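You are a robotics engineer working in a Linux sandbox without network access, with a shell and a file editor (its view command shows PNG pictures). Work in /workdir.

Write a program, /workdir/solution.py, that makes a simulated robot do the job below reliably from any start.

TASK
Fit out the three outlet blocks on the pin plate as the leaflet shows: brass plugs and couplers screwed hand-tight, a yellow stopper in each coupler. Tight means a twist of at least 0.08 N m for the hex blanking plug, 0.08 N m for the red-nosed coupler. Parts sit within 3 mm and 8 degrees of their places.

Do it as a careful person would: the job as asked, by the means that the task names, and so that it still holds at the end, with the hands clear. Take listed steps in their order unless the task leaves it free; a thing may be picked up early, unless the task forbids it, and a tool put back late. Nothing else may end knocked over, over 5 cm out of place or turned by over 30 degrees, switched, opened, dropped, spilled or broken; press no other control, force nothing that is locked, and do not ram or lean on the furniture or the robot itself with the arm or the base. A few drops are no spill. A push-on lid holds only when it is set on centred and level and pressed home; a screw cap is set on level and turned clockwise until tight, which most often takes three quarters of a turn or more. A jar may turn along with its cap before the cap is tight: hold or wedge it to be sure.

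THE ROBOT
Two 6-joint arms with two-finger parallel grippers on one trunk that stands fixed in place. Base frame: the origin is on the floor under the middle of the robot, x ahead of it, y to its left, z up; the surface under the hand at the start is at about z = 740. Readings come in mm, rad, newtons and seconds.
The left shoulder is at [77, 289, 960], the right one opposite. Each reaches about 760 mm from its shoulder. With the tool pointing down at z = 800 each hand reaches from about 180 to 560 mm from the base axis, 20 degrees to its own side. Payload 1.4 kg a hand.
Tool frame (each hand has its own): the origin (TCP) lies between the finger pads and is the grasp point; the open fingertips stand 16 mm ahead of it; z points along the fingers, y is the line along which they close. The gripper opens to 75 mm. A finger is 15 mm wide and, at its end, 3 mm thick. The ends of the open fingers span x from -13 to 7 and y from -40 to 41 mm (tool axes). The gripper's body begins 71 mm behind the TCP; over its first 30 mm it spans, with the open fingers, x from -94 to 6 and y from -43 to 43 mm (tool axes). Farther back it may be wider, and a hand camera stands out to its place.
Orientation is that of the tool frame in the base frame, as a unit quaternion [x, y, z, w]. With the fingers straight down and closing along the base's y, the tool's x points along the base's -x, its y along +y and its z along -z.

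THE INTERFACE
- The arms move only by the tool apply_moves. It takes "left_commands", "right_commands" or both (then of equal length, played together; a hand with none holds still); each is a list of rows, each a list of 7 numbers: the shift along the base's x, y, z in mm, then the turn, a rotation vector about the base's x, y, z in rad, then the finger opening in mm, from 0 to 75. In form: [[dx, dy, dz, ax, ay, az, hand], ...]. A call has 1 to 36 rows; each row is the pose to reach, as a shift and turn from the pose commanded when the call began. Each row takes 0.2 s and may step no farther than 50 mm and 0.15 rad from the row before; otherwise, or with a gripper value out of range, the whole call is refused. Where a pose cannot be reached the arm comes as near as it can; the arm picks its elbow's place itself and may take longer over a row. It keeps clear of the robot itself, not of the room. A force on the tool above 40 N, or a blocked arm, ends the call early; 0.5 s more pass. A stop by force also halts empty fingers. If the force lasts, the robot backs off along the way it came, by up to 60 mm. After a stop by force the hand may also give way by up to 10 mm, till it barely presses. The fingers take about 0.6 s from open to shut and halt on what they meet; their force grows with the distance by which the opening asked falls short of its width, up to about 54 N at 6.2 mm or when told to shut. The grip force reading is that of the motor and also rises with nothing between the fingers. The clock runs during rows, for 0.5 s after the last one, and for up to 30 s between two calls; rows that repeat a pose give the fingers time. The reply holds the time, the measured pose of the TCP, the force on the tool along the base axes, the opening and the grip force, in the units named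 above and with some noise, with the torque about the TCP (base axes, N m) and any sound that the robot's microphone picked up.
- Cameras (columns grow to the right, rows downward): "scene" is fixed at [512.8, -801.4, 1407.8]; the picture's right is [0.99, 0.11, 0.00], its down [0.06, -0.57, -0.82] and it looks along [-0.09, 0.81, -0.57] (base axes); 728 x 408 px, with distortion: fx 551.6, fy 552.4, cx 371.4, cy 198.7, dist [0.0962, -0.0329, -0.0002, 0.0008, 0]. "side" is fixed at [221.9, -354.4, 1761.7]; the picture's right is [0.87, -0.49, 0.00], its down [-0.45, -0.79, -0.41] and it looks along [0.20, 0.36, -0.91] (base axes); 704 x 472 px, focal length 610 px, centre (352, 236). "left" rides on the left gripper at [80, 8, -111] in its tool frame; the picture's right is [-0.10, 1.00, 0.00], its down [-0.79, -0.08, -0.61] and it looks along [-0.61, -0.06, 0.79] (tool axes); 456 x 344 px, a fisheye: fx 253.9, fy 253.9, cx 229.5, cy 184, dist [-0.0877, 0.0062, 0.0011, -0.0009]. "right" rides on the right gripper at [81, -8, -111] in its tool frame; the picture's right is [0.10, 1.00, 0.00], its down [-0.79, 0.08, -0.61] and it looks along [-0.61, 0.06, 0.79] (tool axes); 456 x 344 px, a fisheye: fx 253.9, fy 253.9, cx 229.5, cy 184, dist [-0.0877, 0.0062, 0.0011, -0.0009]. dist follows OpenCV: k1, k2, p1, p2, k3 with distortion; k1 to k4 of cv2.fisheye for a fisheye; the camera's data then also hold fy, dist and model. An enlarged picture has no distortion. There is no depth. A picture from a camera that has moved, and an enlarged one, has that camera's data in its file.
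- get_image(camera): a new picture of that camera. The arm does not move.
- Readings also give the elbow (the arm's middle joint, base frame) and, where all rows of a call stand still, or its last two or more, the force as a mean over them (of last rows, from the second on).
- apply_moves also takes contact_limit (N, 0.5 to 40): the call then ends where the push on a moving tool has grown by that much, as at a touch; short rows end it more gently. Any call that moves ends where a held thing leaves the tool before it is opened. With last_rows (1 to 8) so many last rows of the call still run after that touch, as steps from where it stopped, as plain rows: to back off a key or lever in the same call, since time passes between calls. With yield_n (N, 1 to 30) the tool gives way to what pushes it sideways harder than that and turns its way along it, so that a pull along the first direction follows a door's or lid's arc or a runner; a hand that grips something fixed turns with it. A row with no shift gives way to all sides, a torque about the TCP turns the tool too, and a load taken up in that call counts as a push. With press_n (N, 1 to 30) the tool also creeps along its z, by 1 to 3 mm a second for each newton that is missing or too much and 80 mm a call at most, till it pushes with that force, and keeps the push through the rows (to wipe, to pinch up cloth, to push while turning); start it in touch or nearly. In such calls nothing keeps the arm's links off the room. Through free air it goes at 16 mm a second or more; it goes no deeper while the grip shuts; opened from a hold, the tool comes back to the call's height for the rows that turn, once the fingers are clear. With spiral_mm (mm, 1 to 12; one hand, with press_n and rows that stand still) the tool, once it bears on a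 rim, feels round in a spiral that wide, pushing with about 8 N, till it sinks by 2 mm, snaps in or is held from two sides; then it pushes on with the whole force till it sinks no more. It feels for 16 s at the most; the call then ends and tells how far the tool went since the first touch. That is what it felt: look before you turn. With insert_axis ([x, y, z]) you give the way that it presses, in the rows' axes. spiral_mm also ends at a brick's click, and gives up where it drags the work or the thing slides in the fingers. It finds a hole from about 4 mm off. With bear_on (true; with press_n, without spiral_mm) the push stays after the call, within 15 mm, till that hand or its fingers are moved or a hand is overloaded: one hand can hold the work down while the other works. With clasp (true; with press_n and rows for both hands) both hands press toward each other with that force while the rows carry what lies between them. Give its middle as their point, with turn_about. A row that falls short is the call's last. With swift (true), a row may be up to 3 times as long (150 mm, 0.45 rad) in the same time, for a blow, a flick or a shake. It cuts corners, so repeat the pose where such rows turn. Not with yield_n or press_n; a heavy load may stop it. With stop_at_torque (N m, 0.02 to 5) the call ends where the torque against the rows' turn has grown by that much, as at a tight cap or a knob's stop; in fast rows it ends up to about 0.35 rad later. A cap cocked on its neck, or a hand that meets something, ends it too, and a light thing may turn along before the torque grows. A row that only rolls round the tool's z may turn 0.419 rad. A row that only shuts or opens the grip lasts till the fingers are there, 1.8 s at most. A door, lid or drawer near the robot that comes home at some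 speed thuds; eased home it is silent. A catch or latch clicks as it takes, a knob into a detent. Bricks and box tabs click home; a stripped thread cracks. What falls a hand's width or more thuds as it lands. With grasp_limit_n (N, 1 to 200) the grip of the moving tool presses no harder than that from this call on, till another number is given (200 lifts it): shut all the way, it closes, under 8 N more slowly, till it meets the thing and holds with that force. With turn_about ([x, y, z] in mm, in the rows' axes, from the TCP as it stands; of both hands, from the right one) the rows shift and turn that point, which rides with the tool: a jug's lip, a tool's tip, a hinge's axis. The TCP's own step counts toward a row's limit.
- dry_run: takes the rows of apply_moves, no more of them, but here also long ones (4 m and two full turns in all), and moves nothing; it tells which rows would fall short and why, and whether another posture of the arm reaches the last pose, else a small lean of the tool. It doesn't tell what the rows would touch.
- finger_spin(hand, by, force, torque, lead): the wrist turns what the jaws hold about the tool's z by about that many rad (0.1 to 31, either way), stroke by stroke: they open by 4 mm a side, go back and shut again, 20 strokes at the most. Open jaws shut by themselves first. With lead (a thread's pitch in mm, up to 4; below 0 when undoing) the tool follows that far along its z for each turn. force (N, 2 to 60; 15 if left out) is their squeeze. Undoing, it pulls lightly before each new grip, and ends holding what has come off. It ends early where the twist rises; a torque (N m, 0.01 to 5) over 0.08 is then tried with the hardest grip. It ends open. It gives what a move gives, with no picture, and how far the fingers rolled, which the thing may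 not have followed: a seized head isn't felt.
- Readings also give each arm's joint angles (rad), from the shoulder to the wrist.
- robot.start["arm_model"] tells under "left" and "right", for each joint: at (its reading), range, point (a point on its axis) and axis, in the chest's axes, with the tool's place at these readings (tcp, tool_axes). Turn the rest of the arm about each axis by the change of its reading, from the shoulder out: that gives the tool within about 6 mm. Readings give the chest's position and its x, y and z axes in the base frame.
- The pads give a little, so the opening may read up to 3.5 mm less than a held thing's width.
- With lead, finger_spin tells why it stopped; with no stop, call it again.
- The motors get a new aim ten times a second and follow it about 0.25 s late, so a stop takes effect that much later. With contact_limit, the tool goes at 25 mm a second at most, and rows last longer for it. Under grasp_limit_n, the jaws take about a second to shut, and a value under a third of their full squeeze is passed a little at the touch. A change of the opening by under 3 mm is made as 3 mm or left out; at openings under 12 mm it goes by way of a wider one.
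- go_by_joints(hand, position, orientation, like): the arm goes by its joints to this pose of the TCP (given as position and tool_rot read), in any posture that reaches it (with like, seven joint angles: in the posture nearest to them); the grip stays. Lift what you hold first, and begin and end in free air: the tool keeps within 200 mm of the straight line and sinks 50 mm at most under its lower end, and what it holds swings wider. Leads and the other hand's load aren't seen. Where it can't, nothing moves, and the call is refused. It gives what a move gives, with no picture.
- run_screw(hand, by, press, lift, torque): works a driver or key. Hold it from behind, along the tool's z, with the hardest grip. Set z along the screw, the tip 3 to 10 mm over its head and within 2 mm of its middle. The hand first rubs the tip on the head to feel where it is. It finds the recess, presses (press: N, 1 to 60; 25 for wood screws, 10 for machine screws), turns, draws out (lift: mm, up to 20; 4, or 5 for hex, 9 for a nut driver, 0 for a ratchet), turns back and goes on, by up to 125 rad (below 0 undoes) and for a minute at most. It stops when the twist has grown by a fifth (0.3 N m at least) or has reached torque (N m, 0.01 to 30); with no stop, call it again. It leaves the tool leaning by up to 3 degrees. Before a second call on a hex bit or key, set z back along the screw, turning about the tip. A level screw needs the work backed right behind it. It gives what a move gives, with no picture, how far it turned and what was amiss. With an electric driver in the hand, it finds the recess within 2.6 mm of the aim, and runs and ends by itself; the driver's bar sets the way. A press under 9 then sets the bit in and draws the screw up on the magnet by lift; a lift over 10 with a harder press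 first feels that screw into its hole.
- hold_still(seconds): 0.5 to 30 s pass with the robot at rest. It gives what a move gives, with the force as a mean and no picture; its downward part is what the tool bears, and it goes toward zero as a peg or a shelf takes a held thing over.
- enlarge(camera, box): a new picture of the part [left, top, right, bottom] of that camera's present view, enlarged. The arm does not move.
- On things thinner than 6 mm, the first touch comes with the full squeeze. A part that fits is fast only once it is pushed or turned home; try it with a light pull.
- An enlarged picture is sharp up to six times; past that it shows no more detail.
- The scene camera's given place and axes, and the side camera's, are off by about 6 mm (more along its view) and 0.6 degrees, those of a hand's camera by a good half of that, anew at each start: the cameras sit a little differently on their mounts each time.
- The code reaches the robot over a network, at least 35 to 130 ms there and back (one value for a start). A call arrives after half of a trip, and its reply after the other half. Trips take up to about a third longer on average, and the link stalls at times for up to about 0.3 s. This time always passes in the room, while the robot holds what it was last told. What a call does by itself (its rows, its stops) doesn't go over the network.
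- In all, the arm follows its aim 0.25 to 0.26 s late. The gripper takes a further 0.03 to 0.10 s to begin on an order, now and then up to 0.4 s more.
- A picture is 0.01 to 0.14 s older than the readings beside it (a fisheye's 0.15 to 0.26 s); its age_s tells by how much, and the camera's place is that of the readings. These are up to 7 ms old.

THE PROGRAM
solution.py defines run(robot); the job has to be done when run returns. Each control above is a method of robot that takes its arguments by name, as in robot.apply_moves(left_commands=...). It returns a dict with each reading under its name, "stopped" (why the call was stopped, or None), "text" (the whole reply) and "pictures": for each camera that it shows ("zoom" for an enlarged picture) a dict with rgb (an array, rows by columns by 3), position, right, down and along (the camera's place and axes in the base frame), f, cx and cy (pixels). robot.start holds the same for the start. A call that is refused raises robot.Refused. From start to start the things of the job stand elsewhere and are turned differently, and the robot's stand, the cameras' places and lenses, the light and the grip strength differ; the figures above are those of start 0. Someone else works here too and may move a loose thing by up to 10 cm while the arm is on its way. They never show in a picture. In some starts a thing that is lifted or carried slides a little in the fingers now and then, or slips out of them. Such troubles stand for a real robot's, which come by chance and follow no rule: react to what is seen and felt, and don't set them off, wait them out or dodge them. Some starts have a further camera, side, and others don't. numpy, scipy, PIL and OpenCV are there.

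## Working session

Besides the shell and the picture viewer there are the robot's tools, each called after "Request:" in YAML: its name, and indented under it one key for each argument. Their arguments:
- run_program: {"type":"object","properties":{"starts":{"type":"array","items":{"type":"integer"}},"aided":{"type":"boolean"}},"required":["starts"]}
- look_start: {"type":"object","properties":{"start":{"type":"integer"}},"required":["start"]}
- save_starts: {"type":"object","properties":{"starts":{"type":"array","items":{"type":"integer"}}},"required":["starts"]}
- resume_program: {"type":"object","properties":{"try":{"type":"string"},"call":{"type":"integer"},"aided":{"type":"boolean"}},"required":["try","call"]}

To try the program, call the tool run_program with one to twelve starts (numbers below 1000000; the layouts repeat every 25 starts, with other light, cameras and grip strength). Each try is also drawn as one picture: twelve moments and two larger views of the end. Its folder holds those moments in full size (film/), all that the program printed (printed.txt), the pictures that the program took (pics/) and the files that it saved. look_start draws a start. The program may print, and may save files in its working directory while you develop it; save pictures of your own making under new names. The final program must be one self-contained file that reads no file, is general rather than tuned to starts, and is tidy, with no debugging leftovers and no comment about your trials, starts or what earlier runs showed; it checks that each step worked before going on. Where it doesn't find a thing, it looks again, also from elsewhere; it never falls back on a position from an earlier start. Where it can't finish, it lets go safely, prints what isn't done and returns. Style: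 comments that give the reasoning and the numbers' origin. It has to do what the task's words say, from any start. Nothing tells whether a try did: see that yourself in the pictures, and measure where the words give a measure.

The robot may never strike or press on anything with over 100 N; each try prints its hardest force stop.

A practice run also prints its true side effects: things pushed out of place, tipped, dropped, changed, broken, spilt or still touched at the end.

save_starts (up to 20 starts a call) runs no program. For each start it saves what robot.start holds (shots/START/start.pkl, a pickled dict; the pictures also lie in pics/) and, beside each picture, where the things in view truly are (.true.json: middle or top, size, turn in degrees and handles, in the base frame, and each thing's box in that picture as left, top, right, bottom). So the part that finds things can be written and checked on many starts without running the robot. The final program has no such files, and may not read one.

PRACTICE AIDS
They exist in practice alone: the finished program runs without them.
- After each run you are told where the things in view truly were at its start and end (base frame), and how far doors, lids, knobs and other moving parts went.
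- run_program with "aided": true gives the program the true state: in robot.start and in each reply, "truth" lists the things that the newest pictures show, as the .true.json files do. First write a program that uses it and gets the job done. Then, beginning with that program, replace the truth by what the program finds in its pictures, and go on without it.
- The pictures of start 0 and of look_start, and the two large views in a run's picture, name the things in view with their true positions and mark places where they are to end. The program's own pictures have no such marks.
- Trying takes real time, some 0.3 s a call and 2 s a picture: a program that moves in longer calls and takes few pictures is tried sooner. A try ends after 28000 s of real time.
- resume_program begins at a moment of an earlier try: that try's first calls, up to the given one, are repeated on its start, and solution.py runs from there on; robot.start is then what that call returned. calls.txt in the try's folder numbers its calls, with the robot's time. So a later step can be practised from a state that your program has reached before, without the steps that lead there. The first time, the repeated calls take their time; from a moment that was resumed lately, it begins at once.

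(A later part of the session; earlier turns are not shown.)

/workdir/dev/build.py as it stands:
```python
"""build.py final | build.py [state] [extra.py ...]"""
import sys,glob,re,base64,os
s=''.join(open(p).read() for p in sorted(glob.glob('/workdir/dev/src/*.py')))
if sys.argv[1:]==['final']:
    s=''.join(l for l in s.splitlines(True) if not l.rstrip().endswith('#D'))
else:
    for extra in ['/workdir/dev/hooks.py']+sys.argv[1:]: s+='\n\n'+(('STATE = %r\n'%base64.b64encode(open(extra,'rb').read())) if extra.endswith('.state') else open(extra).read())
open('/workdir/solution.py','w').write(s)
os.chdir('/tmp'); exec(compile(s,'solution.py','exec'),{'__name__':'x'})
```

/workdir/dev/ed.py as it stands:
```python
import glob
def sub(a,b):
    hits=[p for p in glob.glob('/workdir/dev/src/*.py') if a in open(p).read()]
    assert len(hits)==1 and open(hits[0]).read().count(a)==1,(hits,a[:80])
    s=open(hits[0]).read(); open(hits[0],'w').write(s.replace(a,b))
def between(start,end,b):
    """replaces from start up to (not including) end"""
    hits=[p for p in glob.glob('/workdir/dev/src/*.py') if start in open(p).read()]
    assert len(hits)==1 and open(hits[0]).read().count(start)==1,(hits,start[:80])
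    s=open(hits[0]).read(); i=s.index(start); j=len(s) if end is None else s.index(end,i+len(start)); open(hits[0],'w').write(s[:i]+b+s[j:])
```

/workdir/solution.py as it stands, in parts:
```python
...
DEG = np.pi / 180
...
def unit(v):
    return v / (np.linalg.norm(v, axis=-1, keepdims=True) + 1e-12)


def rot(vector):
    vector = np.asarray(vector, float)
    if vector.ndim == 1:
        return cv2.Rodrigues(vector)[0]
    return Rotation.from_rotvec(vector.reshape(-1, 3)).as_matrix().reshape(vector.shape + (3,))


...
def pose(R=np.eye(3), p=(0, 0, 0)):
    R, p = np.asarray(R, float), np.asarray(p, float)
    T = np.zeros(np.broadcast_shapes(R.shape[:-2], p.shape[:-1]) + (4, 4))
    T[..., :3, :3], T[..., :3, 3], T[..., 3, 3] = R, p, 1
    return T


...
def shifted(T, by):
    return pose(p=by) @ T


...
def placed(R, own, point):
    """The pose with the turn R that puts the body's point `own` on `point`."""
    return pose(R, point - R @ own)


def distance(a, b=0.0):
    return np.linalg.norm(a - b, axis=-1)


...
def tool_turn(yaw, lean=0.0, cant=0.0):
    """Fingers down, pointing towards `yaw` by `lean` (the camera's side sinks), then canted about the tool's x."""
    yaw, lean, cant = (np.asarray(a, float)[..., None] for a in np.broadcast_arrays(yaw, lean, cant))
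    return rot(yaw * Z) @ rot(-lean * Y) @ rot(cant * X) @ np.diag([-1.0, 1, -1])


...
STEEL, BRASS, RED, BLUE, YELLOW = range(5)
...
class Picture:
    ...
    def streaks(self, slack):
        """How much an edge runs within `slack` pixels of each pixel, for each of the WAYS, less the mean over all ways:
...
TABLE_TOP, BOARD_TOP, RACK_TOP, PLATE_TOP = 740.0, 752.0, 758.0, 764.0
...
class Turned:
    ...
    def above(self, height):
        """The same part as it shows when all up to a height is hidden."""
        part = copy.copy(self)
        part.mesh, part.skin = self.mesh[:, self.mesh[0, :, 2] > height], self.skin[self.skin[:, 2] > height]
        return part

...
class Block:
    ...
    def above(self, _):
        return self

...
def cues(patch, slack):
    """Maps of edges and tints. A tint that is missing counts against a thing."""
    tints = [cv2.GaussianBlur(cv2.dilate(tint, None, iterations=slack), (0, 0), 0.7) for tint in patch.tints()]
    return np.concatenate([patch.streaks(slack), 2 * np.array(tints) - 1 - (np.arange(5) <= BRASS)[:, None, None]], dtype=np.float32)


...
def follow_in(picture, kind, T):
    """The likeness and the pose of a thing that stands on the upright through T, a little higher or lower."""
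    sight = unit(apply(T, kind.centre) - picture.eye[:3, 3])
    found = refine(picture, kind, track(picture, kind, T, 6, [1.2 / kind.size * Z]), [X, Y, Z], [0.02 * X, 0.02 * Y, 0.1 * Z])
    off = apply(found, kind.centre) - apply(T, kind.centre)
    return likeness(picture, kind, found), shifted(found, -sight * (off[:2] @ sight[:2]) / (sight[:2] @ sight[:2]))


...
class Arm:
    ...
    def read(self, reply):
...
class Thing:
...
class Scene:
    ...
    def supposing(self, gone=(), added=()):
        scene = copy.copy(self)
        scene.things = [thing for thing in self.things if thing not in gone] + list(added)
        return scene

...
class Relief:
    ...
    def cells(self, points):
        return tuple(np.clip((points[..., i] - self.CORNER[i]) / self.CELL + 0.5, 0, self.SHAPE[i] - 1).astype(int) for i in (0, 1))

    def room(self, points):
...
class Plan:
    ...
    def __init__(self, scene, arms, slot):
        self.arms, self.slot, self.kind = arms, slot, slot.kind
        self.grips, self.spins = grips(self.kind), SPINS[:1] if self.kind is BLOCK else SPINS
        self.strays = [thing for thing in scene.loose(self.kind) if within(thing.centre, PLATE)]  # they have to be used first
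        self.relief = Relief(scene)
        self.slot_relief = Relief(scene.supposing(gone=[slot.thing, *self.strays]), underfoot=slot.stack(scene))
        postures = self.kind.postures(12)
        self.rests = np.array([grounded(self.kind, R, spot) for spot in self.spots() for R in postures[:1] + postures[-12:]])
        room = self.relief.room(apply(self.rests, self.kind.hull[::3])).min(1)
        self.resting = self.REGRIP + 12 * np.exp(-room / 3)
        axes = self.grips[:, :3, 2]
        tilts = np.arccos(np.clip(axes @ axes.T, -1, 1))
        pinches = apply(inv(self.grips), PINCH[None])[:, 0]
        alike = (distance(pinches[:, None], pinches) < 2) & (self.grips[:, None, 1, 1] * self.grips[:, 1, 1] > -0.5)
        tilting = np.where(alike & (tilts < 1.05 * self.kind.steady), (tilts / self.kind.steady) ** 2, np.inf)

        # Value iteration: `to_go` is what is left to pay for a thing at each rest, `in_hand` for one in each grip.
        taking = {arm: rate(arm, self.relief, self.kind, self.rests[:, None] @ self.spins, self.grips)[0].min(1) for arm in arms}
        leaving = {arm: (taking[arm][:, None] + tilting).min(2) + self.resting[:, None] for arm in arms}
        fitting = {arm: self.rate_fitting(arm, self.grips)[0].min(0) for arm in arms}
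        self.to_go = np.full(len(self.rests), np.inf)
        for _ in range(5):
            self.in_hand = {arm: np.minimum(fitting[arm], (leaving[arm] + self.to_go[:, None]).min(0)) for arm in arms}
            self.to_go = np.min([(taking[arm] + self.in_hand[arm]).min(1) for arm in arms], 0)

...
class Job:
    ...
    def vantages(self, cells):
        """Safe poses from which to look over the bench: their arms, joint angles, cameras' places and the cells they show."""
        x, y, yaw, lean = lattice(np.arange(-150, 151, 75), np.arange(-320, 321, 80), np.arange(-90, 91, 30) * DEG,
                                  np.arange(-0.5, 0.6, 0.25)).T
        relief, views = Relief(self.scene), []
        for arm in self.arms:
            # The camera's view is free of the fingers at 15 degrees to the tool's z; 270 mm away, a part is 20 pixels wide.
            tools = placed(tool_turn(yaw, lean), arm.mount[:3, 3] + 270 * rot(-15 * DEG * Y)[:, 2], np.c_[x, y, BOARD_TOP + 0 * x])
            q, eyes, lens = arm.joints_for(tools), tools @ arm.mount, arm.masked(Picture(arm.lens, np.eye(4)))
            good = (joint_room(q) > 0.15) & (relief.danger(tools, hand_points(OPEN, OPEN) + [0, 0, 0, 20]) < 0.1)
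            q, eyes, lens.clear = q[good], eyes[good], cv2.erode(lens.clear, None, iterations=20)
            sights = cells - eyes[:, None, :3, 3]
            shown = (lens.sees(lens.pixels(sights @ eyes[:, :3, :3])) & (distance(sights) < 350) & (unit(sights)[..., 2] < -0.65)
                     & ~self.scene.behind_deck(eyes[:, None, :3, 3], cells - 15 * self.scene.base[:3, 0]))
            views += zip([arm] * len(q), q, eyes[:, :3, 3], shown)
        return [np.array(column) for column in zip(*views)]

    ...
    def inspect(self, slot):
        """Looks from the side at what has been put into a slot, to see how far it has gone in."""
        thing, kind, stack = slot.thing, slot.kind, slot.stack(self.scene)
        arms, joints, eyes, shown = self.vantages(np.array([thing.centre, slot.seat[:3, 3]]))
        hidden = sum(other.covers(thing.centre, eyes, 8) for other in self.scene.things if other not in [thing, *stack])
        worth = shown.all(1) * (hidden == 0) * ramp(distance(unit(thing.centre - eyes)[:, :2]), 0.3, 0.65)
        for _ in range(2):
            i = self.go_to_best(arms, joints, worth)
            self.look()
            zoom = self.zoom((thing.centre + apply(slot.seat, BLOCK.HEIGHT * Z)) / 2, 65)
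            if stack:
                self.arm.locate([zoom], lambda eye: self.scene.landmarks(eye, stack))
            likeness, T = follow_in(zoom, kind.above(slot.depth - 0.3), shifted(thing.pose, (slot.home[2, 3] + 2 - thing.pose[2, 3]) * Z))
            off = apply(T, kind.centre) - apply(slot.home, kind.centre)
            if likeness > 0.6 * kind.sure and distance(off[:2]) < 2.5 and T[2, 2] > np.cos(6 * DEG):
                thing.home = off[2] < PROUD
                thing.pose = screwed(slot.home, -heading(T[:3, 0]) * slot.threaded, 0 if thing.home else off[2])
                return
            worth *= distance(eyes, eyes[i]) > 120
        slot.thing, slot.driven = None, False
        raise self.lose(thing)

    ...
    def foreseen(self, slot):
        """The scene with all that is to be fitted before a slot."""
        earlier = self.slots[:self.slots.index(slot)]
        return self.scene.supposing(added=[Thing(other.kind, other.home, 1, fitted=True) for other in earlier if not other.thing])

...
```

```bash
cd /workdir && cat > /tmp/e.py <<'E'
exec(open('/workdir/dev/ed.py').read())
sub('''    return np.concatenate([patch.streaks(slack), 2 * np.array(tints) - 1 - (np.arange(5) <= BRASS)[:, None, None]], dtype=np.float32)''',
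'''    tints = 2 * np.array(tints) - 1 - (np.arange(5) <= BRASS)[:, None, None]
    return np.concatenate([patch.streaks(slack), tints], dtype=np.float32)''')
sub('''self.SHAPE[i] - 1).astype(int) for i in (0, 1))''','''self.SHAPE[i] - 1).astype(int)
                     for i in (0, 1))''')
sub('''self.grips)[0].min(1) for arm in arms}''','''self.grips)[0].min(1)
                  for arm in arms}''')
sub('''            tools = placed(tool_turn(yaw, lean), arm.mount[:3, 3] + 270 * rot(-15 * DEG * Y)[:, 2], np.c_[x, y, BOARD_TOP + 0 * x])''',
'''            focus = arm.mount[:3, 3] + 270 * rot(-15 * DEG * Y)[:, 2]
            tools = placed(tool_turn(yaw, lean), focus, np.c_[x, y, BOARD_TOP + 0 * x])''')
sub('''(distance(sights) < 350) & (unit(sights)[..., 2] < -0.65)
''','''(distance(sights) < 350)
                     & (unit(sights)[..., 2] < -0.65)
''')
sub('''            likeness, T = follow_in(zoom, kind.above(slot.depth - 0.3), shifted(thing.pose, (slot.home[2, 3] + 2 - thing.pose[2, 3]) * Z))''',
'''            guess = shifted(thing.pose, (slot.home[2, 3] + 2 - thing.pose[2, 3]) * Z)
            likeness, T = follow_in(zoom, kind.above(slot.depth - 0.3), guess)''')
sub('''        earlier = self.slots[:self.slots.index(slot)]
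        return self.scene.supposing(added=[Thing(other.kind, other.home, 1, fitted=True) for other in earlier if not other.thing])''',
'''        earlier = [other for other in self.slots[:self.slots.index(slot)] if not other.thing]
        return self.scene.supposing(added=[Thing(other.kind, other.home, 1, fitted=True) for other in earlier])''')
E
python3 /tmp/e.py && python3 dev/build.py final && python3 /tmp/u.py && rm -rf dev/src_044 && cp -r dev/src dev/src_044 && cp solution.py dev/final_044.py && timeout 400 python3 dev/p1.py q 7 15 8; df -h /workdir | tail -1
```

```text
attrs never read set()
undefined call {'refusal'}
undefined attempt {'trouble'}
     7.5 coupler at [ 156. -123.  760.] tilt 118 dir 4  w19 r[4 12]->[ -55 -222][-60 40]
7 [395. -15.] c7-b0 b1 b3-b0 p1 p0 p8-p3-p0 c3-c1 c4-c1 c8-c4-c1 s0 s1 s0 43s
15 [395.  35.] b0 b0 b3-b0 p1 p0 p0 c7-c4-c1 c8-c4-c1 c8-c4-c1 s0 s1 s1 44s
8 [345.  85.] b0 b0 b3-b0 p0 p0 p0 c4-c1 c5-c1 c7-c4-c1 s1 s0 s1 39s
/dev/vda        252G  7.9G   74G  10% /
```

```bash
cd /workdir && cmp solution.py dev/final_044.py && echo same
```

```text
same
```

Request:
run_program:
  starts: [1000,1001,1002,1003,1004,1005,1006,1007,1008,1009,1010,1011]

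```text
start 1000: the program ran to its end; ended at 2002 s after 1035 calls; force stops 0; side effects: none; picture: runs/044_start1000/film.png
truly, at the start (base frame, mm): twin-port outlet block middle [468.0, 235.0, 765.0], turned 0.0 degrees; yellow dust stopper middle [225.0, -190.0, 749.0], turned -95.0 degrees; twin-port outlet block middle [468.0, 322.0, 765.0], turned 0.0 degrees; yellow dust stopper middle [310.0, -195.0, 761.0], turned -90.0 degrees; twin-port outlet block middle [267.0, 216.0, 765.0], turned 33.0 degrees; yellow dust stopper middle [310.0, -250.0, 761.0], turned -90.0 degrees; hex blanking plug middle [544.0, -7.0, 763.0], turned 80.0 degrees; red-nosed coupler middle [551.0, -169.0, 760.0], turned 86.0 degrees; hex blanking plug middle [532.0, -111.0, 763.0], turned 153.0 degrees; red-nosed coupler middle [480.0, -195.0, 777.0], turned -90.0 degrees; hex blanking plug middle [395.0, -250.0, 763.0], turned -90.0 degrees; red-nosed coupler middle [527.0, -251.0, 762.0], turned -11.0 degrees; outlet parts board middle [395.0, 35.0, 749.0], turned -90.0 degrees; pin plate middle [437.0, 35.0, 762.0], turned -90.0 degrees
truly, at the end (base frame, mm): twin-port outlet block middle [433.0, -50.0, 776.0], turned -1.0 degrees; yellow dust stopper middle [464.0, -51.0, 833.0], turned 104.0 degrees; twin-port outlet block middle [433.0, 120.0, 776.0], turned -1.0 degrees; yellow dust stopper middle [465.0, 120.0, 833.0], turned -88.0 degrees; twin-port outlet block middle [432.0, 36.0, 776.0], turned 0.0 degrees; yellow dust stopper middle [464.0, 36.0, 833.0], turned 104.0 degrees; hex blanking plug middle [425.0, 121.0, 792.0], turned 104.0 degrees; red-nosed coupler middle [464.0, 36.0, 807.0], turned 156.0 degrees; hex blanking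 plug middle [425.0, -49.0, 792.0], turned -120.0 degrees; red-nosed coupler middle [465.0, 120.0, 807.0], turned 92.0 degrees; hex blanking plug middle [424.0, 36.0, 792.0], turned 15.0 degrees; red-nosed coupler middle [465.0, -50.0, 807.0], turned -167.0 degrees
With the block of the left outlet: the arm stopped: stopped in row 5 (left hand): the held thing left the tool; the commanded pose is now the measured one.
With the block of the left outlet: a block is no longer where it was.
With the coupler of the middle outlet: the arm stopped: stopped in row 8 (right hand): the held thing left the tool; the commanded pose is now the measured one.

start 1001: the program ran to its end; ended at 1619 s after 859 calls; force stops 0; side effects: none; picture: runs/044_start1001/film.png
truly, at the start (base frame, mm): twin-port outlet block middle [468.0, 335.0, 765.0], turned 0.0 degrees; yellow dust stopper middle [291.0, 54.0, 761.0], turned 41.0 degrees; twin-port outlet block middle [468.0, 422.0, 765.0], turned 0.0 degrees; yellow dust stopper middle [310.0, -95.0, 761.0], turned -90.0 degrees; twin-port outlet block middle [276.0, 186.0, 765.0], turned 60.0 degrees; yellow dust stopper middle [310.0, -150.0, 761.0], turned -90.0 degrees; hex blanking plug middle [578.0, -32.0, 751.0], turned 86.0 degrees; red-nosed coupler middle [543.0, 25.0, 762.0], turned 35.0 degrees; hex blanking plug middle [395.0, -95.0, 763.0], turned -90.0 degrees; red-nosed coupler middle [530.0, -142.0, 761.0], turned 157.0 degrees; hex blanking plug middle [270.0, -133.0, 763.0], turned -83.0 degrees; red-nosed coupler middle [481.0, -211.0, 756.0], turned 166.0 degrees; outlet parts board middle [395.0, 135.0, 749.0], turned -90.0 degrees; pin plate middle [437.0, 135.0, 762.0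], turned -90.0 degrees
truly, at the end (base frame, mm): twin-port outlet block middle [433.0, 135.0, 776.0], turned -1.0 degrees; yellow dust stopper middle [464.0, 219.0, 833.0], turned 105.0 degrees; twin-port outlet block middle [433.0, 51.0, 776.0], turned 0.0 degrees; yellow dust stopper middle [464.0, 135.0, 833.0], turned -61.0 degrees; twin-port outlet block middle [433.0, 220.0, 776.0], turned -1.0 degrees; yellow dust stopper middle [464.0, 50.0, 833.0], turned 15.0 degrees; hex blanking plug middle [425.0, 51.0, 792.0], turned 132.0 degrees; red-nosed coupler middle [465.0, 50.0, 807.0], turned 163.0 degrees; hex blanking plug middle [425.0, 220.0, 792.0], turned -2.0 degrees; red-nosed coupler middle [465.0, 135.0, 807.0], turned -177.0 degrees; hex blanking plug middle [425.0, 136.0, 792.0], turned -77.0 degrees; red-nosed coupler middle [465.0, 220.0, 807.0], turned -52.0 degrees; pin plate middle [437.0, 135.0, 762.0], turned -90.0 degrees; outlet parts board middle [395.0, 135.0, 749.0], turned -90.0 degrees

start 1002: the program ran to its end; ended at 1635 s after 900 calls; force stops 0; side effects: none; picture: runs/044_start1002/film.png
truly, at the start (base frame, mm): twin-port outlet block middle [468.0, 285.0, 765.0], turned 0.0 degrees; yellow dust stopper middle [320.0, 20.0, 761.0], turned 159.0 degrees; twin-port outlet block middle [468.0, 372.0, 765.0], turned 0.0 degrees; yellow dust stopper middle [300.0, -58.0, 761.0], turned -165.0 degrees; twin-port outlet block middle [261.0, 141.0, 765.0], turned -166.0 degrees; yellow dust stopper middle [310.0, -200.0, 761.0], turned -90.0 degrees; hex blanking plug middle [565.0, -2.0, 749.0], turned -172.0 degrees; red-nosed coupler middle [479.0, -146.0, 777.0], turned 73.0 degrees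; hex blanking plug middle [525.0, -58.0, 763.0], turned 106.0 degrees; red-nosed coupler middle [578.0, 79.0, 750.0], turned 79.0 degrees; hex blanking plug middle [274.0, 51.0, 763.0], turned -149.0 degrees; red-nosed coupler middle [514.0, -237.0, 761.0], turned -80.0 degrees; pin plate middle [437.0, 85.0, 762.0], turned -90.0 degrees; outlet parts board middle [395.0, 85.0, 749.0], turned -90.0 degrees
truly, at the end (base frame, mm): twin-port outlet block middle [433.0, 86.0, 776.0], turned 0.0 degrees; yellow dust stopper middle [464.0, 170.0, 833.0], turned 162.0 degrees; twin-port outlet block middle [433.0, 170.0, 776.0], turned -1.0 degrees; yellow dust stopper middle [464.0, 86.0, 833.0], turned -105.0 degrees; twin-port outlet block middle [433.0, 0.0, 776.0], turned -1.0 degrees; yellow dust stopper middle [464.0, -1.0, 833.0], turned -151.0 degrees; hex blanking plug middle [425.0, 0.0, 792.0], turned -106.0 degrees; red-nosed coupler middle [465.0, 169.0, 807.0], turned 166.0 degrees; hex blanking plug middle [424.0, 86.0, 792.0], turned 135.0 degrees; red-nosed coupler middle [465.0, -1.0, 807.0], turned -116.0 degrees; hex blanking plug middle [425.0, 170.0, 792.0], turned -76.0 degrees; red-nosed coupler middle [464.0, 86.0, 807.0], turned -79.0 degrees

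start 1003: the program ran to its end; ended at 1744 s after 936 calls; force stops 0; side effects: none; picture: runs/044_start1003/film.png
truly, at the start (base frame, mm): twin-port outlet block middle [468.0, 135.0, 765.0], turned 0.0 degrees; yellow dust stopper middle [228.0, -297.0, 749.0], turned 27.0 degrees; twin-port outlet block middle [468.0, 222.0, 765.0], turned 0.0 degrees; yellow dust stopper middle [255.0, -239.0, 761.0], turned -118.0 degrees; twin-port outlet block middle [289.0, 244.0, 765.0], turned -146.0 degrees; yellow dust stopper middle [310.0, -350.0, 761.0], turned -90.0 degrees; hex blanking plug middle [543.0, -127.0, 763.0], turned -178.0 degrees; red-nosed coupler middle [531.0, -197.0, 762.0], turned -28.0 degrees; hex blanking plug middle [396.0, -239.0, 763.0], turned 113.0 degrees; red-nosed coupler middle [573.0, -268.0, 749.0], turned -128.0 degrees; hex blanking plug middle [395.0, -350.0, 763.0], turned -90.0 degrees; red-nosed coupler middle [233.0, -351.0, 757.0], turned -131.0 degrees; outlet parts board middle [395.0, -65.0, 749.0], turned -90.0 degrees; pin plate middle [437.0, -65.0, 762.0], turned -90.0 degrees; outlet block leaflet middle [719.0, -126.0, 873.0], turned -91.0 degrees
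truly, at the end (base frame, mm): twin-port outlet block middle [433.0, -65.0, 776.0], turned -1.0 degrees; yellow dust stopper middle [464.0, -151.0, 833.0], turned 175.0 degrees; twin-port outlet block middle [433.0, 20.0, 776.0], turned -1.0 degrees; yellow dust stopper middle [464.0, 19.0, 833.0], turned -156.0 degrees; twin-port outlet block middle [433.0, -150.0, 776.0], turned -1.0 degrees; yellow dust stopper middle [465.0, -66.0, 833.0], turned 23.0 degrees; hex blanking plug middle [425.0, -65.0, 792.0], turned -107.0 degrees; red-nosed coupler middle [465.0, -66.0, 807.0], turned -105.0 degrees; hex blanking plug middle [425.0, 20.0, 792.0], turned 134.0 degrees; red-nosed coupler middle [465.0, -151.0, 807.0], turned -106.0 degrees; hex blanking plug middle [425.0, -150.0, 792.0], turned 13.0 degrees; red-nosed coupler middle [465.0, 19.0, 807.0], turned -173.0 degrees
With the block of the middle outlet: the arm stopped: stopped in row 11 (left hand): the held thing left the tool; the commanded pose is now the measured one.

start 1004: the program ran to its end; ended at 1784 s after 975 calls; force stops 0; side effects: none; picture: runs/044_start1004/film.png
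truly, at the start (base frame, mm): twin-port outlet block middle [518.0, 135.0, 765.0], turned 0.0 degrees; yellow dust stopper middle [285.0, -249.0, 749.0], turned -79.0 degrees; twin-port outlet block middle [518.0, 222.0, 765.0], turned 0.0 degrees; yellow dust stopper middle [348.0, -165.0, 761.0], turned 139.0 degrees; twin-port outlet block middle [353.0, 126.0, 765.0], turned -94.0 degrees; yellow dust stopper middle [360.0, -350.0, 761.0], turned -90.0 degrees; hex blanking plug middle [570.0, -104.0, 763.0], turned 28.0 degrees; red-nosed coupler middle [583.0, -325.0, 762.0], turned 162.0 degrees; hex blanking plug middle [445.0, -295.0, 763.0], turned -90.0 degrees; red-nosed coupler middle [608.0, -192.0, 757.0], turned 107.0 degrees; hex blanking plug middle [518.0, -386.0, 763.0], turned 27.0 degrees; red-nosed coupler middle [607.0, -388.0, 758.0], turned 110.0 degrees; outlet parts board middle [445.0, -65.0, 749.0], turned -90.0 degrees; pin plate middle [487.0, -65.0, 762.0], turned -90.0 degrees
truly, at the end (base frame, mm): twin-port outlet block middle [483.0, -65.0, 776.0], turned -1.0 degrees; yellow dust stopper middle [514.0, -150.0, 833.0], turned 59.0 degrees; twin-port outlet block middle [483.0, -150.0, 776.0], turned -1.0 degrees; yellow dust stopper middle [514.0, 21.0, 833.0], turned 164.0 degrees; twin-port outlet block middle [483.0, 20.0, 776.0], turned 0.0 degrees; yellow dust stopper middle [515.0, -66.0, 833.0], turned 22.0 degrees; hex blanking plug middle [475.0, -150.0, 792.0], turned 119.0 degrees; red-nosed coupler middle [515.0, -150.0, 807.0], turned 178.0 degrees; hex blanking plug middle [475.0, -65.0, 792.0], turned -2.0 degrees; red-nosed coupler middle [514.0, 20.0, 807.0], turned -42.0 degrees; hex blanking plug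 middle [474.0, 20.0, 792.0], turned -180.0 degrees; red-nosed coupler middle [515.0, -66.0, 807.0], turned -31.0 degrees

start 1005: the program ran to its end; ended at 1962 s after 1067 calls; force stops 0; side effects: none; picture: runs/044_start1005/film.png
truly, at the start (base frame, mm): twin-port outlet block middle [518.0, 335.0, 765.0], turned 0.0 degrees; yellow dust stopper middle [355.0, -2.0, 761.0], turned -103.0 degrees; twin-port outlet block middle [518.0, 422.0, 765.0], turned 0.0 degrees; yellow dust stopper middle [404.0, 76.0, 761.0], turned 108.0 degrees; twin-port outlet block middle [315.0, 278.0, 765.0], turned 21.0 degrees; yellow dust stopper middle [360.0, -150.0, 761.0], turned -90.0 degrees; hex blanking plug middle [445.0, -40.0, 763.0], turned -90.0 degrees; red-nosed coupler middle [593.0, 29.0, 762.0], turned 25.0 degrees; hex blanking plug middle [627.0, 69.0, 751.0], turned 33.0 degrees; red-nosed coupler middle [618.0, -101.0, 750.0], turned -151.0 degrees; hex blanking plug middle [626.0, -170.0, 749.0], turned -97.0 degrees; red-nosed coupler middle [311.0, -104.0, 762.0], turned 23.0 degrees; outlet parts board middle [445.0, 135.0, 749.0], turned -90.0 degrees; pin plate middle [487.0, 135.0, 762.0], turned -90.0 degrees
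truly, at the end (base frame, mm): twin-port outlet block middle [482.0, 220.0, 776.0], turned 0.0 degrees; yellow dust stopper middle [514.0, 221.0, 833.0], turned -64.0 degrees; twin-port outlet block middle [483.0, 135.0, 776.0], turned -1.0 degrees; yellow dust stopper middle [514.0, 134.0, 833.0], turned 129.0 degrees; twin-port outlet block middle [483.0, 50.0, 776.0], turned -1.0 degrees; yellow dust stopper middle [515.0, 50.0, 833.0], turned -114.0 degrees; hex blanking plug middle [474.0, 220.0, 792.0], turned 15.0 degrees; red-nosed coupler middle [514.0, 220.0, 807.0], turned -41.0 degrees; hex blanking plug middle [475.0, 135.0, 792.0], turned 59.0 degrees; red-nosed coupler middle [515.0, 50.0, 807.0], turned 101.0 degrees; hex blanking plug middle [475.0, 50.0, 792.0], turned -61.0 degrees; red-nosed coupler middle [515.0, 135.0, 807.0], turned -77.0 degrees
With the stopper of the right outlet: the arm stopped: stopped in row 9 (left hand): the held thing left the tool; the commanded pose is now the measured one.

start 1006: the program ran to its end; ended at 2036 s after 1072 calls; force stops 0; side effects: none; picture: runs/044_start1006/film.png
truly, at the start (base frame, mm): twin-port outlet block middle [518.0, 285.0, 765.0], turned 0.0 degrees; yellow dust stopper middle [343.0, -34.0, 761.0], turned 98.0 degrees; twin-port outlet block middle [518.0, 372.0, 765.0], turned 0.0 degrees; yellow dust stopper middle [384.0, -7.0, 761.0], turned -170.0 degrees; twin-port outlet block middle [392.0, 353.0, 765.0], turned 15.0 degrees; yellow dust stopper middle [360.0, -200.0, 761.0], turned -90.0 degrees; hex blanking plug middle [570.0, -5.0, 763.0], turned 92.0 degrees; red-nosed coupler middle [591.0, -98.0, 762.0], turned 60.0 degrees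; hex blanking plug middle [609.0, -20.0, 751.0], turned 80.0 degrees; red-nosed coupler middle [582.0, 46.0, 762.0], turned -155.0 degrees; hex blanking plug middle [265.0, 48.0, 749.0], turned -84.0 degrees; red-nosed coupler middle [553.0, -241.0, 762.0], turned 89.0 degrees; outlet parts board middle [445.0, 85.0, 749.0], turned -90.0 degrees; pin plate middle [487.0, 85.0, 762.0], turned -90.0 degrees
truly, at the end (base frame, mm): twin-port outlet block middle [483.0, 85.0, 776.0], turned 0.0 degrees; yellow dust stopper middle [515.0, 170.0, 833.0], turned -145.0 degrees; twin-port outlet block middle [483.0, 170.0, 776.0], turned -1.0 degrees; yellow dust stopper middle [515.0, 86.0, 833.0], turned 138.0 degrees; twin-port outlet block middle [483.0, 0.0, 776.0], turned 0.0 degrees; yellow dust stopper middle [515.0, 0.0, 833.0], turned 40.0 degrees; hex blanking plug middle [475.0, 170.0, 792.0], turned 74.0 degrees; red-nosed coupler middle [515.0, 0.0, 807.0], turned 163.0 degrees; hex blanking plug middle [475.0, 85.0, 792.0], turned -179.0 degrees; red-nosed coupler middle [515.0, 170.0, 807.0], turned 166.0 degrees; hex blanking plug middle [475.0, 0.0, 792.0], turned 59.0 degrees; red-nosed coupler middle [515.0, 85.0, 807.0], turned -99.0 degrees
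With the block of the left outlet: the arm stopped: stopped in row 9 (left hand): the held thing left the tool; the commanded pose is now the measured one.
With the coupler of the right outlet: the arm stopped: stopped in row 8 (left hand): the held thing left the tool; the commanded pose is now the measured one.

start 1007: the program ran to its end; ended at 2721 s after 1634 calls; force stops 1, the hardest at 40 N; side effects: none; picture: runs/044_start1007/film.png
truly, at the start (base frame, mm): twin-port outlet block middle [468.0, 185.0, 765.0], turned 0.0 degrees; yellow dust stopper middle [264.0, -204.0, 761.0], turned 162.0 degrees; twin-port outlet block middle [468.0, 272.0, 765.0], turned 0.0 degrees; yellow dust stopper middle [265.0, -135.0, 761.0], turned -1.0 degrees; twin-port outlet block middle [303.0, 281.0, 765.0], turned 86.0 degrees; yellow dust stopper middle [310.0, -300.0, 761.0], turned -90.0 degrees; hex blanking plug middle [587.0, -196.0, 751.0], turned 108.0 degrees; red-nosed coupler middle [575.0, -26.0, 750.0], turned 114.0 degrees; hex blanking plug middle [539.0, -240.0, 763.0], turned -138.0 degrees; red-nosed coupler middle [551.0, -138.0, 760.0], turned 94.0 degrees; hex blanking plug middle [543.0, -311.0, 763.0], turned -150.0 degrees; red-nosed coupler middle [480.0, -300.0, 777.0], turned -90.0 degrees; outlet parts board middle [395.0, -15.0, 749.0], turned -90.0 degrees; pin plate middle [437.0, -15.0, 762.0], turned -90.0 degrees
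truly, at the end (base frame, mm): twin-port outlet block middle [433.0, -15.0, 776.0], turned -1.0 degrees; yellow dust stopper middle [465.0, -15.0, 833.0], turned 143.0 degrees; twin-port outlet block middle [433.0, -100.0, 776.0], turned -1.0 degrees; yellow dust stopper middle [466.0, 70.0, 833.0], turned 49.0 degrees; twin-port outlet block middle [434.0, 70.0, 776.0], turned -1.0 degrees; yellow dust stopper middle [351.0, -264.0, 767.0], turned -146.0 degrees; hex blanking plug middle [425.0, -100.0, 792.0], turned 14.0 degrees; red-nosed coupler middle [465.0, -100.0, 807.0], turned -82.0 degrees; hex blanking plug middle [425.0, 70.0, 792.0], turned 105.0 degrees; red-nosed coupler middle [465.0, -15.0, 807.0], turned -166.0 degrees; hex blanking plug middle [425.0, -15.0, 792.0], turned 14.0 degrees; red-nosed coupler middle [465.0, 70.0, 807.0], turned -131.0 degrees
With the plug of the middle outlet: a plug is no longer where it was.
With the stopper of the middle outlet: the arm stopped: stopped in row 1 (right hand): the force on the tool passed its limit at 40 N (the readings are from after the stop); the commanded pose is now the measured one.
With the stopper of the right outlet: a stopper is no longer where it was.
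With the stopper of the right outlet: a stopper is no longer where it was.
With the stopper of the right outlet: it did not go in.
With the stopper of the right outlet: it did not go in.
With the stopper of the right outlet: it did not go in.
With the stopper of the right outlet: it did not go in.
With the stopper of the right outlet: it did not go in.
With the stopper of the right outlet: it did not go in.
With the stopper of the right outlet: it did not go in.
With the stopper of the right outlet: it did not go in.
With the stopper of the right outlet: it did not go in.
With the stopper of the right outlet: it did not go in.
Not done: the stopper of the right outlet.

start 1008: the program ran to its end; ended at 1897 s after 1062 calls; force stops 0; side effects: none; picture: runs/044_start1008/film.png
truly, at the start (base frame, mm): twin-port outlet block middle [418.0, 285.0, 765.0], turned 0.0 degrees; yellow dust stopper middle [215.0, 9.0, 761.0], turned 163.0 degrees; twin-port outlet block middle [418.0, 372.0, 765.0], turned 0.0 degrees; yellow dust stopper middle [216.0, -40.0, 761.0], turned -75.0 degrees; twin-port outlet block middle [205.0, 289.0, 765.0], turned 171.0 degrees; yellow dust stopper middle [260.0, -200.0, 761.0], turned -90.0 degrees; hex blanking plug middle [345.0, -90.0, 763.0], turned -90.0 degrees; red-nosed coupler middle [482.0, 73.0, 762.0], turned -167.0 degrees; hex blanking plug middle [489.0, -121.0, 763.0], turned 37.0 degrees; red-nosed coupler middle [523.0, 91.0, 750.0], turned 31.0 degrees; hex blanking plug middle [345.0, -200.0, 763.0], turned -90.0 degrees; red-nosed coupler middle [446.0, -281.0, 749.0], turned 94.0 degrees; outlet parts board middle [345.0, 85.0, 749.0], turned -90.0 degrees; pin plate middle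 [387.0, 85.0, 762.0], turned -90.0 degrees; outlet block leaflet middle [682.0, 49.0, 873.0], turned -96.0 degrees
truly, at the end (base frame, mm): twin-port outlet block middle [383.0, 171.0, 776.0], turned -1.0 degrees; yellow dust stopper middle [414.0, 170.0, 833.0], turned 46.0 degrees; twin-port outlet block middle [382.0, 86.0, 776.0], turned 0.0 degrees; yellow dust stopper middle [413.0, -1.0, 833.0], turned -93.0 degrees; twin-port outlet block middle [382.0, 1.0, 776.0], turned -1.0 degrees; yellow dust stopper middle [414.0, 86.0, 833.0], turned -28.0 degrees; hex blanking plug middle [375.0, 171.0, 792.0], turned -17.0 degrees; red-nosed coupler middle [414.0, 86.0, 807.0], turned 40.0 degrees; hex blanking plug middle [374.0, 1.0, 792.0], turned 74.0 degrees; red-nosed coupler middle [414.0, 0.0, 807.0], turned 166.0 degrees; hex blanking plug middle [374.0, 86.0, 792.0], turned -45.0 degrees; red-nosed coupler middle [415.0, 170.0, 807.0], turned 127.0 degrees
With the block of the left outlet: a block is no longer where it was.
With the stopper of the left outlet: a stopper is no longer where it was.

start 1009: the program ran to its end; ended at 1842 s after 969 calls; force stops 0; side effects: none; picture: runs/044_start1009/film.png
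truly, at the start (base frame, mm): twin-port outlet block middle [518.0, 235.0, 765.0], turned 0.0 degrees; yellow dust stopper middle [314.0, -186.0, 761.0], turned -81.0 degrees; twin-port outlet block middle [518.0, 322.0, 765.0], turned 0.0 degrees; yellow dust stopper middle [307.0, -130.0, 761.0], turned 141.0 degrees; twin-port outlet block middle [336.0, 48.0, 765.0], turned 99.0 degrees; yellow dust stopper middle [360.0, -250.0, 761.0], turned -90.0 degrees; hex blanking plug middle [611.0, -146.0, 751.0], turned -174.0 degrees; red-nosed coupler middle [627.0, -35.0, 750.0], turned 38.0 degrees; hex blanking plug middle [445.0, -195.0, 763.0], turned -90.0 degrees; red-nosed coupler middle [574.0, -201.0, 762.0], turned 179.0 degrees; hex blanking plug middle [529.0, -307.0, 751.0], turned -63.0 degrees; red-nosed coupler middle [609.0, -298.0, 756.0], turned -104.0 degrees; outlet parts board middle [445.0, 35.0, 749.0], turned -90.0 degrees; pin plate middle [487.0, 35.0, 762.0], turned -90.0 degrees
truly, at the end (base frame, mm): twin-port outlet block middle [483.0, 35.0, 776.0], turned -1.0 degrees; yellow dust stopper middle [514.0, 35.0, 833.0], turned -43.0 degrees; twin-port outlet block middle [483.0, 120.0, 776.0], turned 0.0 degrees; yellow dust stopper middle [514.0, 121.0, 833.0], turned -160.0 degrees; twin-port outlet block middle [483.0, -50.0, 776.0], turned -1.0 degrees; yellow dust stopper middle [514.0, -51.0, 833.0], turned -151.0 degrees; hex blanking plug middle [475.0, -50.0, 792.0], turned -60.0 degrees; red-nosed coupler middle [515.0, -50.0, 807.0], turned -20.0 degrees; hex blanking plug middle [474.0, 121.0, 792.0], turned 0.0 degrees; red-nosed coupler middle [515.0, 35.0, 807.0], turned 161.0 degrees; hex blanking plug middle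 [475.0, 36.0, 792.0], turned 136.0 degrees; red-nosed coupler middle [514.0, 120.0, 807.0], turned 105.0 degrees
With the plug of the right outlet: the arm stopped: stopped in row 13 (right hand): the held thing left the tool; the commanded pose is now the measured one.

start 1010: the program ran to its end; ended at 1989 s after 1117 calls; force stops 0; side effects: none; picture: runs/044_start1010/film.png
truly, at the start (base frame, mm): twin-port outlet block middle [518.0, 335.0, 765.0], turned 0.0 degrees; yellow dust stopper middle [334.0, 2.0, 761.0], turned -55.0 degrees; twin-port outlet block middle [518.0, 422.0, 765.0], turned 0.0 degrees; yellow dust stopper middle [364.0, 42.0, 761.0], turned -130.0 degrees; twin-port outlet block middle [318.0, 296.0, 765.0], turned 116.0 degrees; yellow dust stopper middle [360.0, -150.0, 761.0], turned -90.0 degrees; hex blanking plug middle [613.0, -56.0, 751.0], turned -127.0 degrees; red-nosed coupler middle [630.0, 37.0, 749.0], turned 170.0 degrees; hex blanking plug middle [568.0, -17.0, 763.0], turned 83.0 degrees; red-nosed coupler middle [630.0, 89.0, 749.0], turned -156.0 degrees; hex blanking plug middle [255.0, -142.0, 751.0], turned 167.0 degrees; red-nosed coupler middle [627.0, -140.0, 749.0], turned 46.0 degrees; outlet parts board middle [445.0, 135.0, 749.0], turned -90.0 degrees; pin plate middle [487.0, 135.0, 762.0], turned -90.0 degrees
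truly, at the end (base frame, mm): twin-port outlet block middle [483.0, 51.0, 776.0], turned -1.0 degrees; yellow dust stopper middle [515.0, 50.0, 833.0], turned -29.0 degrees; twin-port outlet block middle [483.0, 220.0, 776.0], turned -1.0 degrees; yellow dust stopper middle [514.0, 220.0, 833.0], turned -127.0 degrees; twin-port outlet block middle [483.0, 135.0, 776.0], turned -1.0 degrees; yellow dust stopper middle [515.0, 134.0, 833.0], turned -60.0 degrees; hex blanking plug middle [475.0, 135.0, 792.0], turned -16.0 degrees; red-nosed coupler middle [515.0, 135.0, 807.0], turned -25.0 degrees; hex blanking plug middle [474.0, 220.0, 792.0], turned 179.0 degrees; red-nosed coupler middle [514.0, 220.0, 807.0], turned 44.0 degrees; hex blanking plug middle [475.0, 51.0, 792.0], turned 60.0 degrees; red-nosed coupler middle [515.0, 50.0, 807.0], turned 135.0 degrees
With the plug of the right outlet: the arm stopped: stopped in row 6 (right hand): the held thing left the tool; the commanded pose is now the measured one.
With the plug of the right outlet: the arm stopped: stopped in row 11 (left hand): the held thing left the tool; the commanded pose is now the measured one.

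start 1011: the program ran to its end; ended at 1603 s after 855 calls; force stops 0; side effects: none; picture: runs/044_start1011/film.png
truly, at the start (base frame, mm): twin-port outlet block middle [518.0, 285.0, 765.0], turned 0.0 degrees; yellow dust stopper middle [276.0, -122.0, 749.0], turned -125.0 degrees; twin-port outlet block middle [518.0, 372.0, 765.0], turned 0.0 degrees; yellow dust stopper middle [354.0, -17.0, 761.0], turned 71.0 degrees; twin-port outlet block middle [324.0, 385.0, 765.0], turned 90.0 degrees; yellow dust stopper middle [360.0, -200.0, 761.0], turned -90.0 degrees; hex blanking plug middle [575.0, -22.0, 763.0], turned 166.0 degrees; red-nosed coupler middle [625.0, -75.0, 750.0], turned -66.0 degrees; hex blanking plug middle [445.0, -145.0, 763.0], turned -90.0 degrees; red-nosed coupler middle [579.0, -84.0, 762.0], turned -5.0 degrees; hex blanking plug middle [282.0, -168.0, 751.0], turned 90.0 degrees; red-nosed coupler middle [611.0, -214.0, 750.0], turned -8.0 degrees; pin plate middle [487.0, 85.0, 762.0], turned -90.0 degrees; outlet parts board middle [445.0, 85.0, 749.0], turned -90.0 degrees; outlet block leaflet middle [776.0, 85.0, 873.0], turned -88.0 degrees
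truly, at the end (base frame, mm): twin-port outlet block middle [483.0, 0.0, 776.0], turned -1.0 degrees; yellow dust stopper middle [514.0, 85.0, 833.0], turned -5.0 degrees; twin-port outlet block middle [483.0, 85.0, 776.0], turned -1.0 degrees; yellow dust stopper middle [515.0, 170.0, 833.0], turned 88.0 degrees; twin-port outlet block middle [483.0, 170.0, 776.0], turned -1.0 degrees; yellow dust stopper middle [515.0, -1.0, 833.0], turned -16.0 degrees; hex blanking plug middle [474.0, 0.0, 792.0], turned -105.0 degrees; red-nosed coupler middle [515.0, 85.0, 807.0], turned -49.0 degrees; hex blanking plug middle [475.0, 170.0, 792.0], turned -1.0 degrees; red-nosed coupler middle [515.0, 170.0, 807.0], turned -166.0 degrees; hex blanking plug middle [475.0, 85.0, 792.0], turned 179.0 degrees; red-nosed coupler middle [514.0, -1.0, 807.0], turned -16.0 degrees
```

```bash
cd /workdir && ls && cmp solution.py dev/final_044.py && echo same && ls runs | tail -15 && ls runs/044_start1007 && cat runs/044_start1007/printed.txt && ls runs/044_start1007/pics | wc -l && ls runs/044_start1007/film
```

```text
dev
pics
runs
shots
solution.py
start0
same
041_start124
042_start124
043_start124
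044_start1000
044_start1001
044_start1002
044_start1003
044_start1004
044_start1005
044_start1006
044_start1007
044_start1008
044_start1009
044_start1010
044_start1011
calls.txt
film
film.png
pics
printed.txt
solution.py
With the plug of the middle outlet: a plug is no longer where it was.
With the stopper of the middle outlet: the arm stopped: stopped in row 1 (right hand): the force on the tool passed its limit at 40 N (the readings are from after the stop); the commanded pose is now the measured one.
With the stopper of the right outlet: a stopper is no longer where it was.
With the stopper of the right outlet: a stopper is no longer where it was.
With the stopper of the right outlet: it did not go in.
With the stopper of the right outlet: it did not go in.
With the stopper of the right outlet: it did not go in.
With the stopper of the right outlet: it did not go in.
With the stopper of the right outlet: it did not go in.
With the stopper of the right outlet: it did not go in.
With the stopper of the right outlet: it did not go in.
With the stopper of the right outlet: it did not go in.
With the stopper of the right outlet: it did not go in.
With the stopper of the right outlet: it did not go in.
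Not done: the stopper of the right outlet.
1054
00_0s.png
01_56s.png
02_145s.png
03_231s.png
04_371s.png
05_729s.png
06_909s.png
07_1249s.png
08_1537s.png
09_1889s.png
10_2581s.png
11_2721s.png
```

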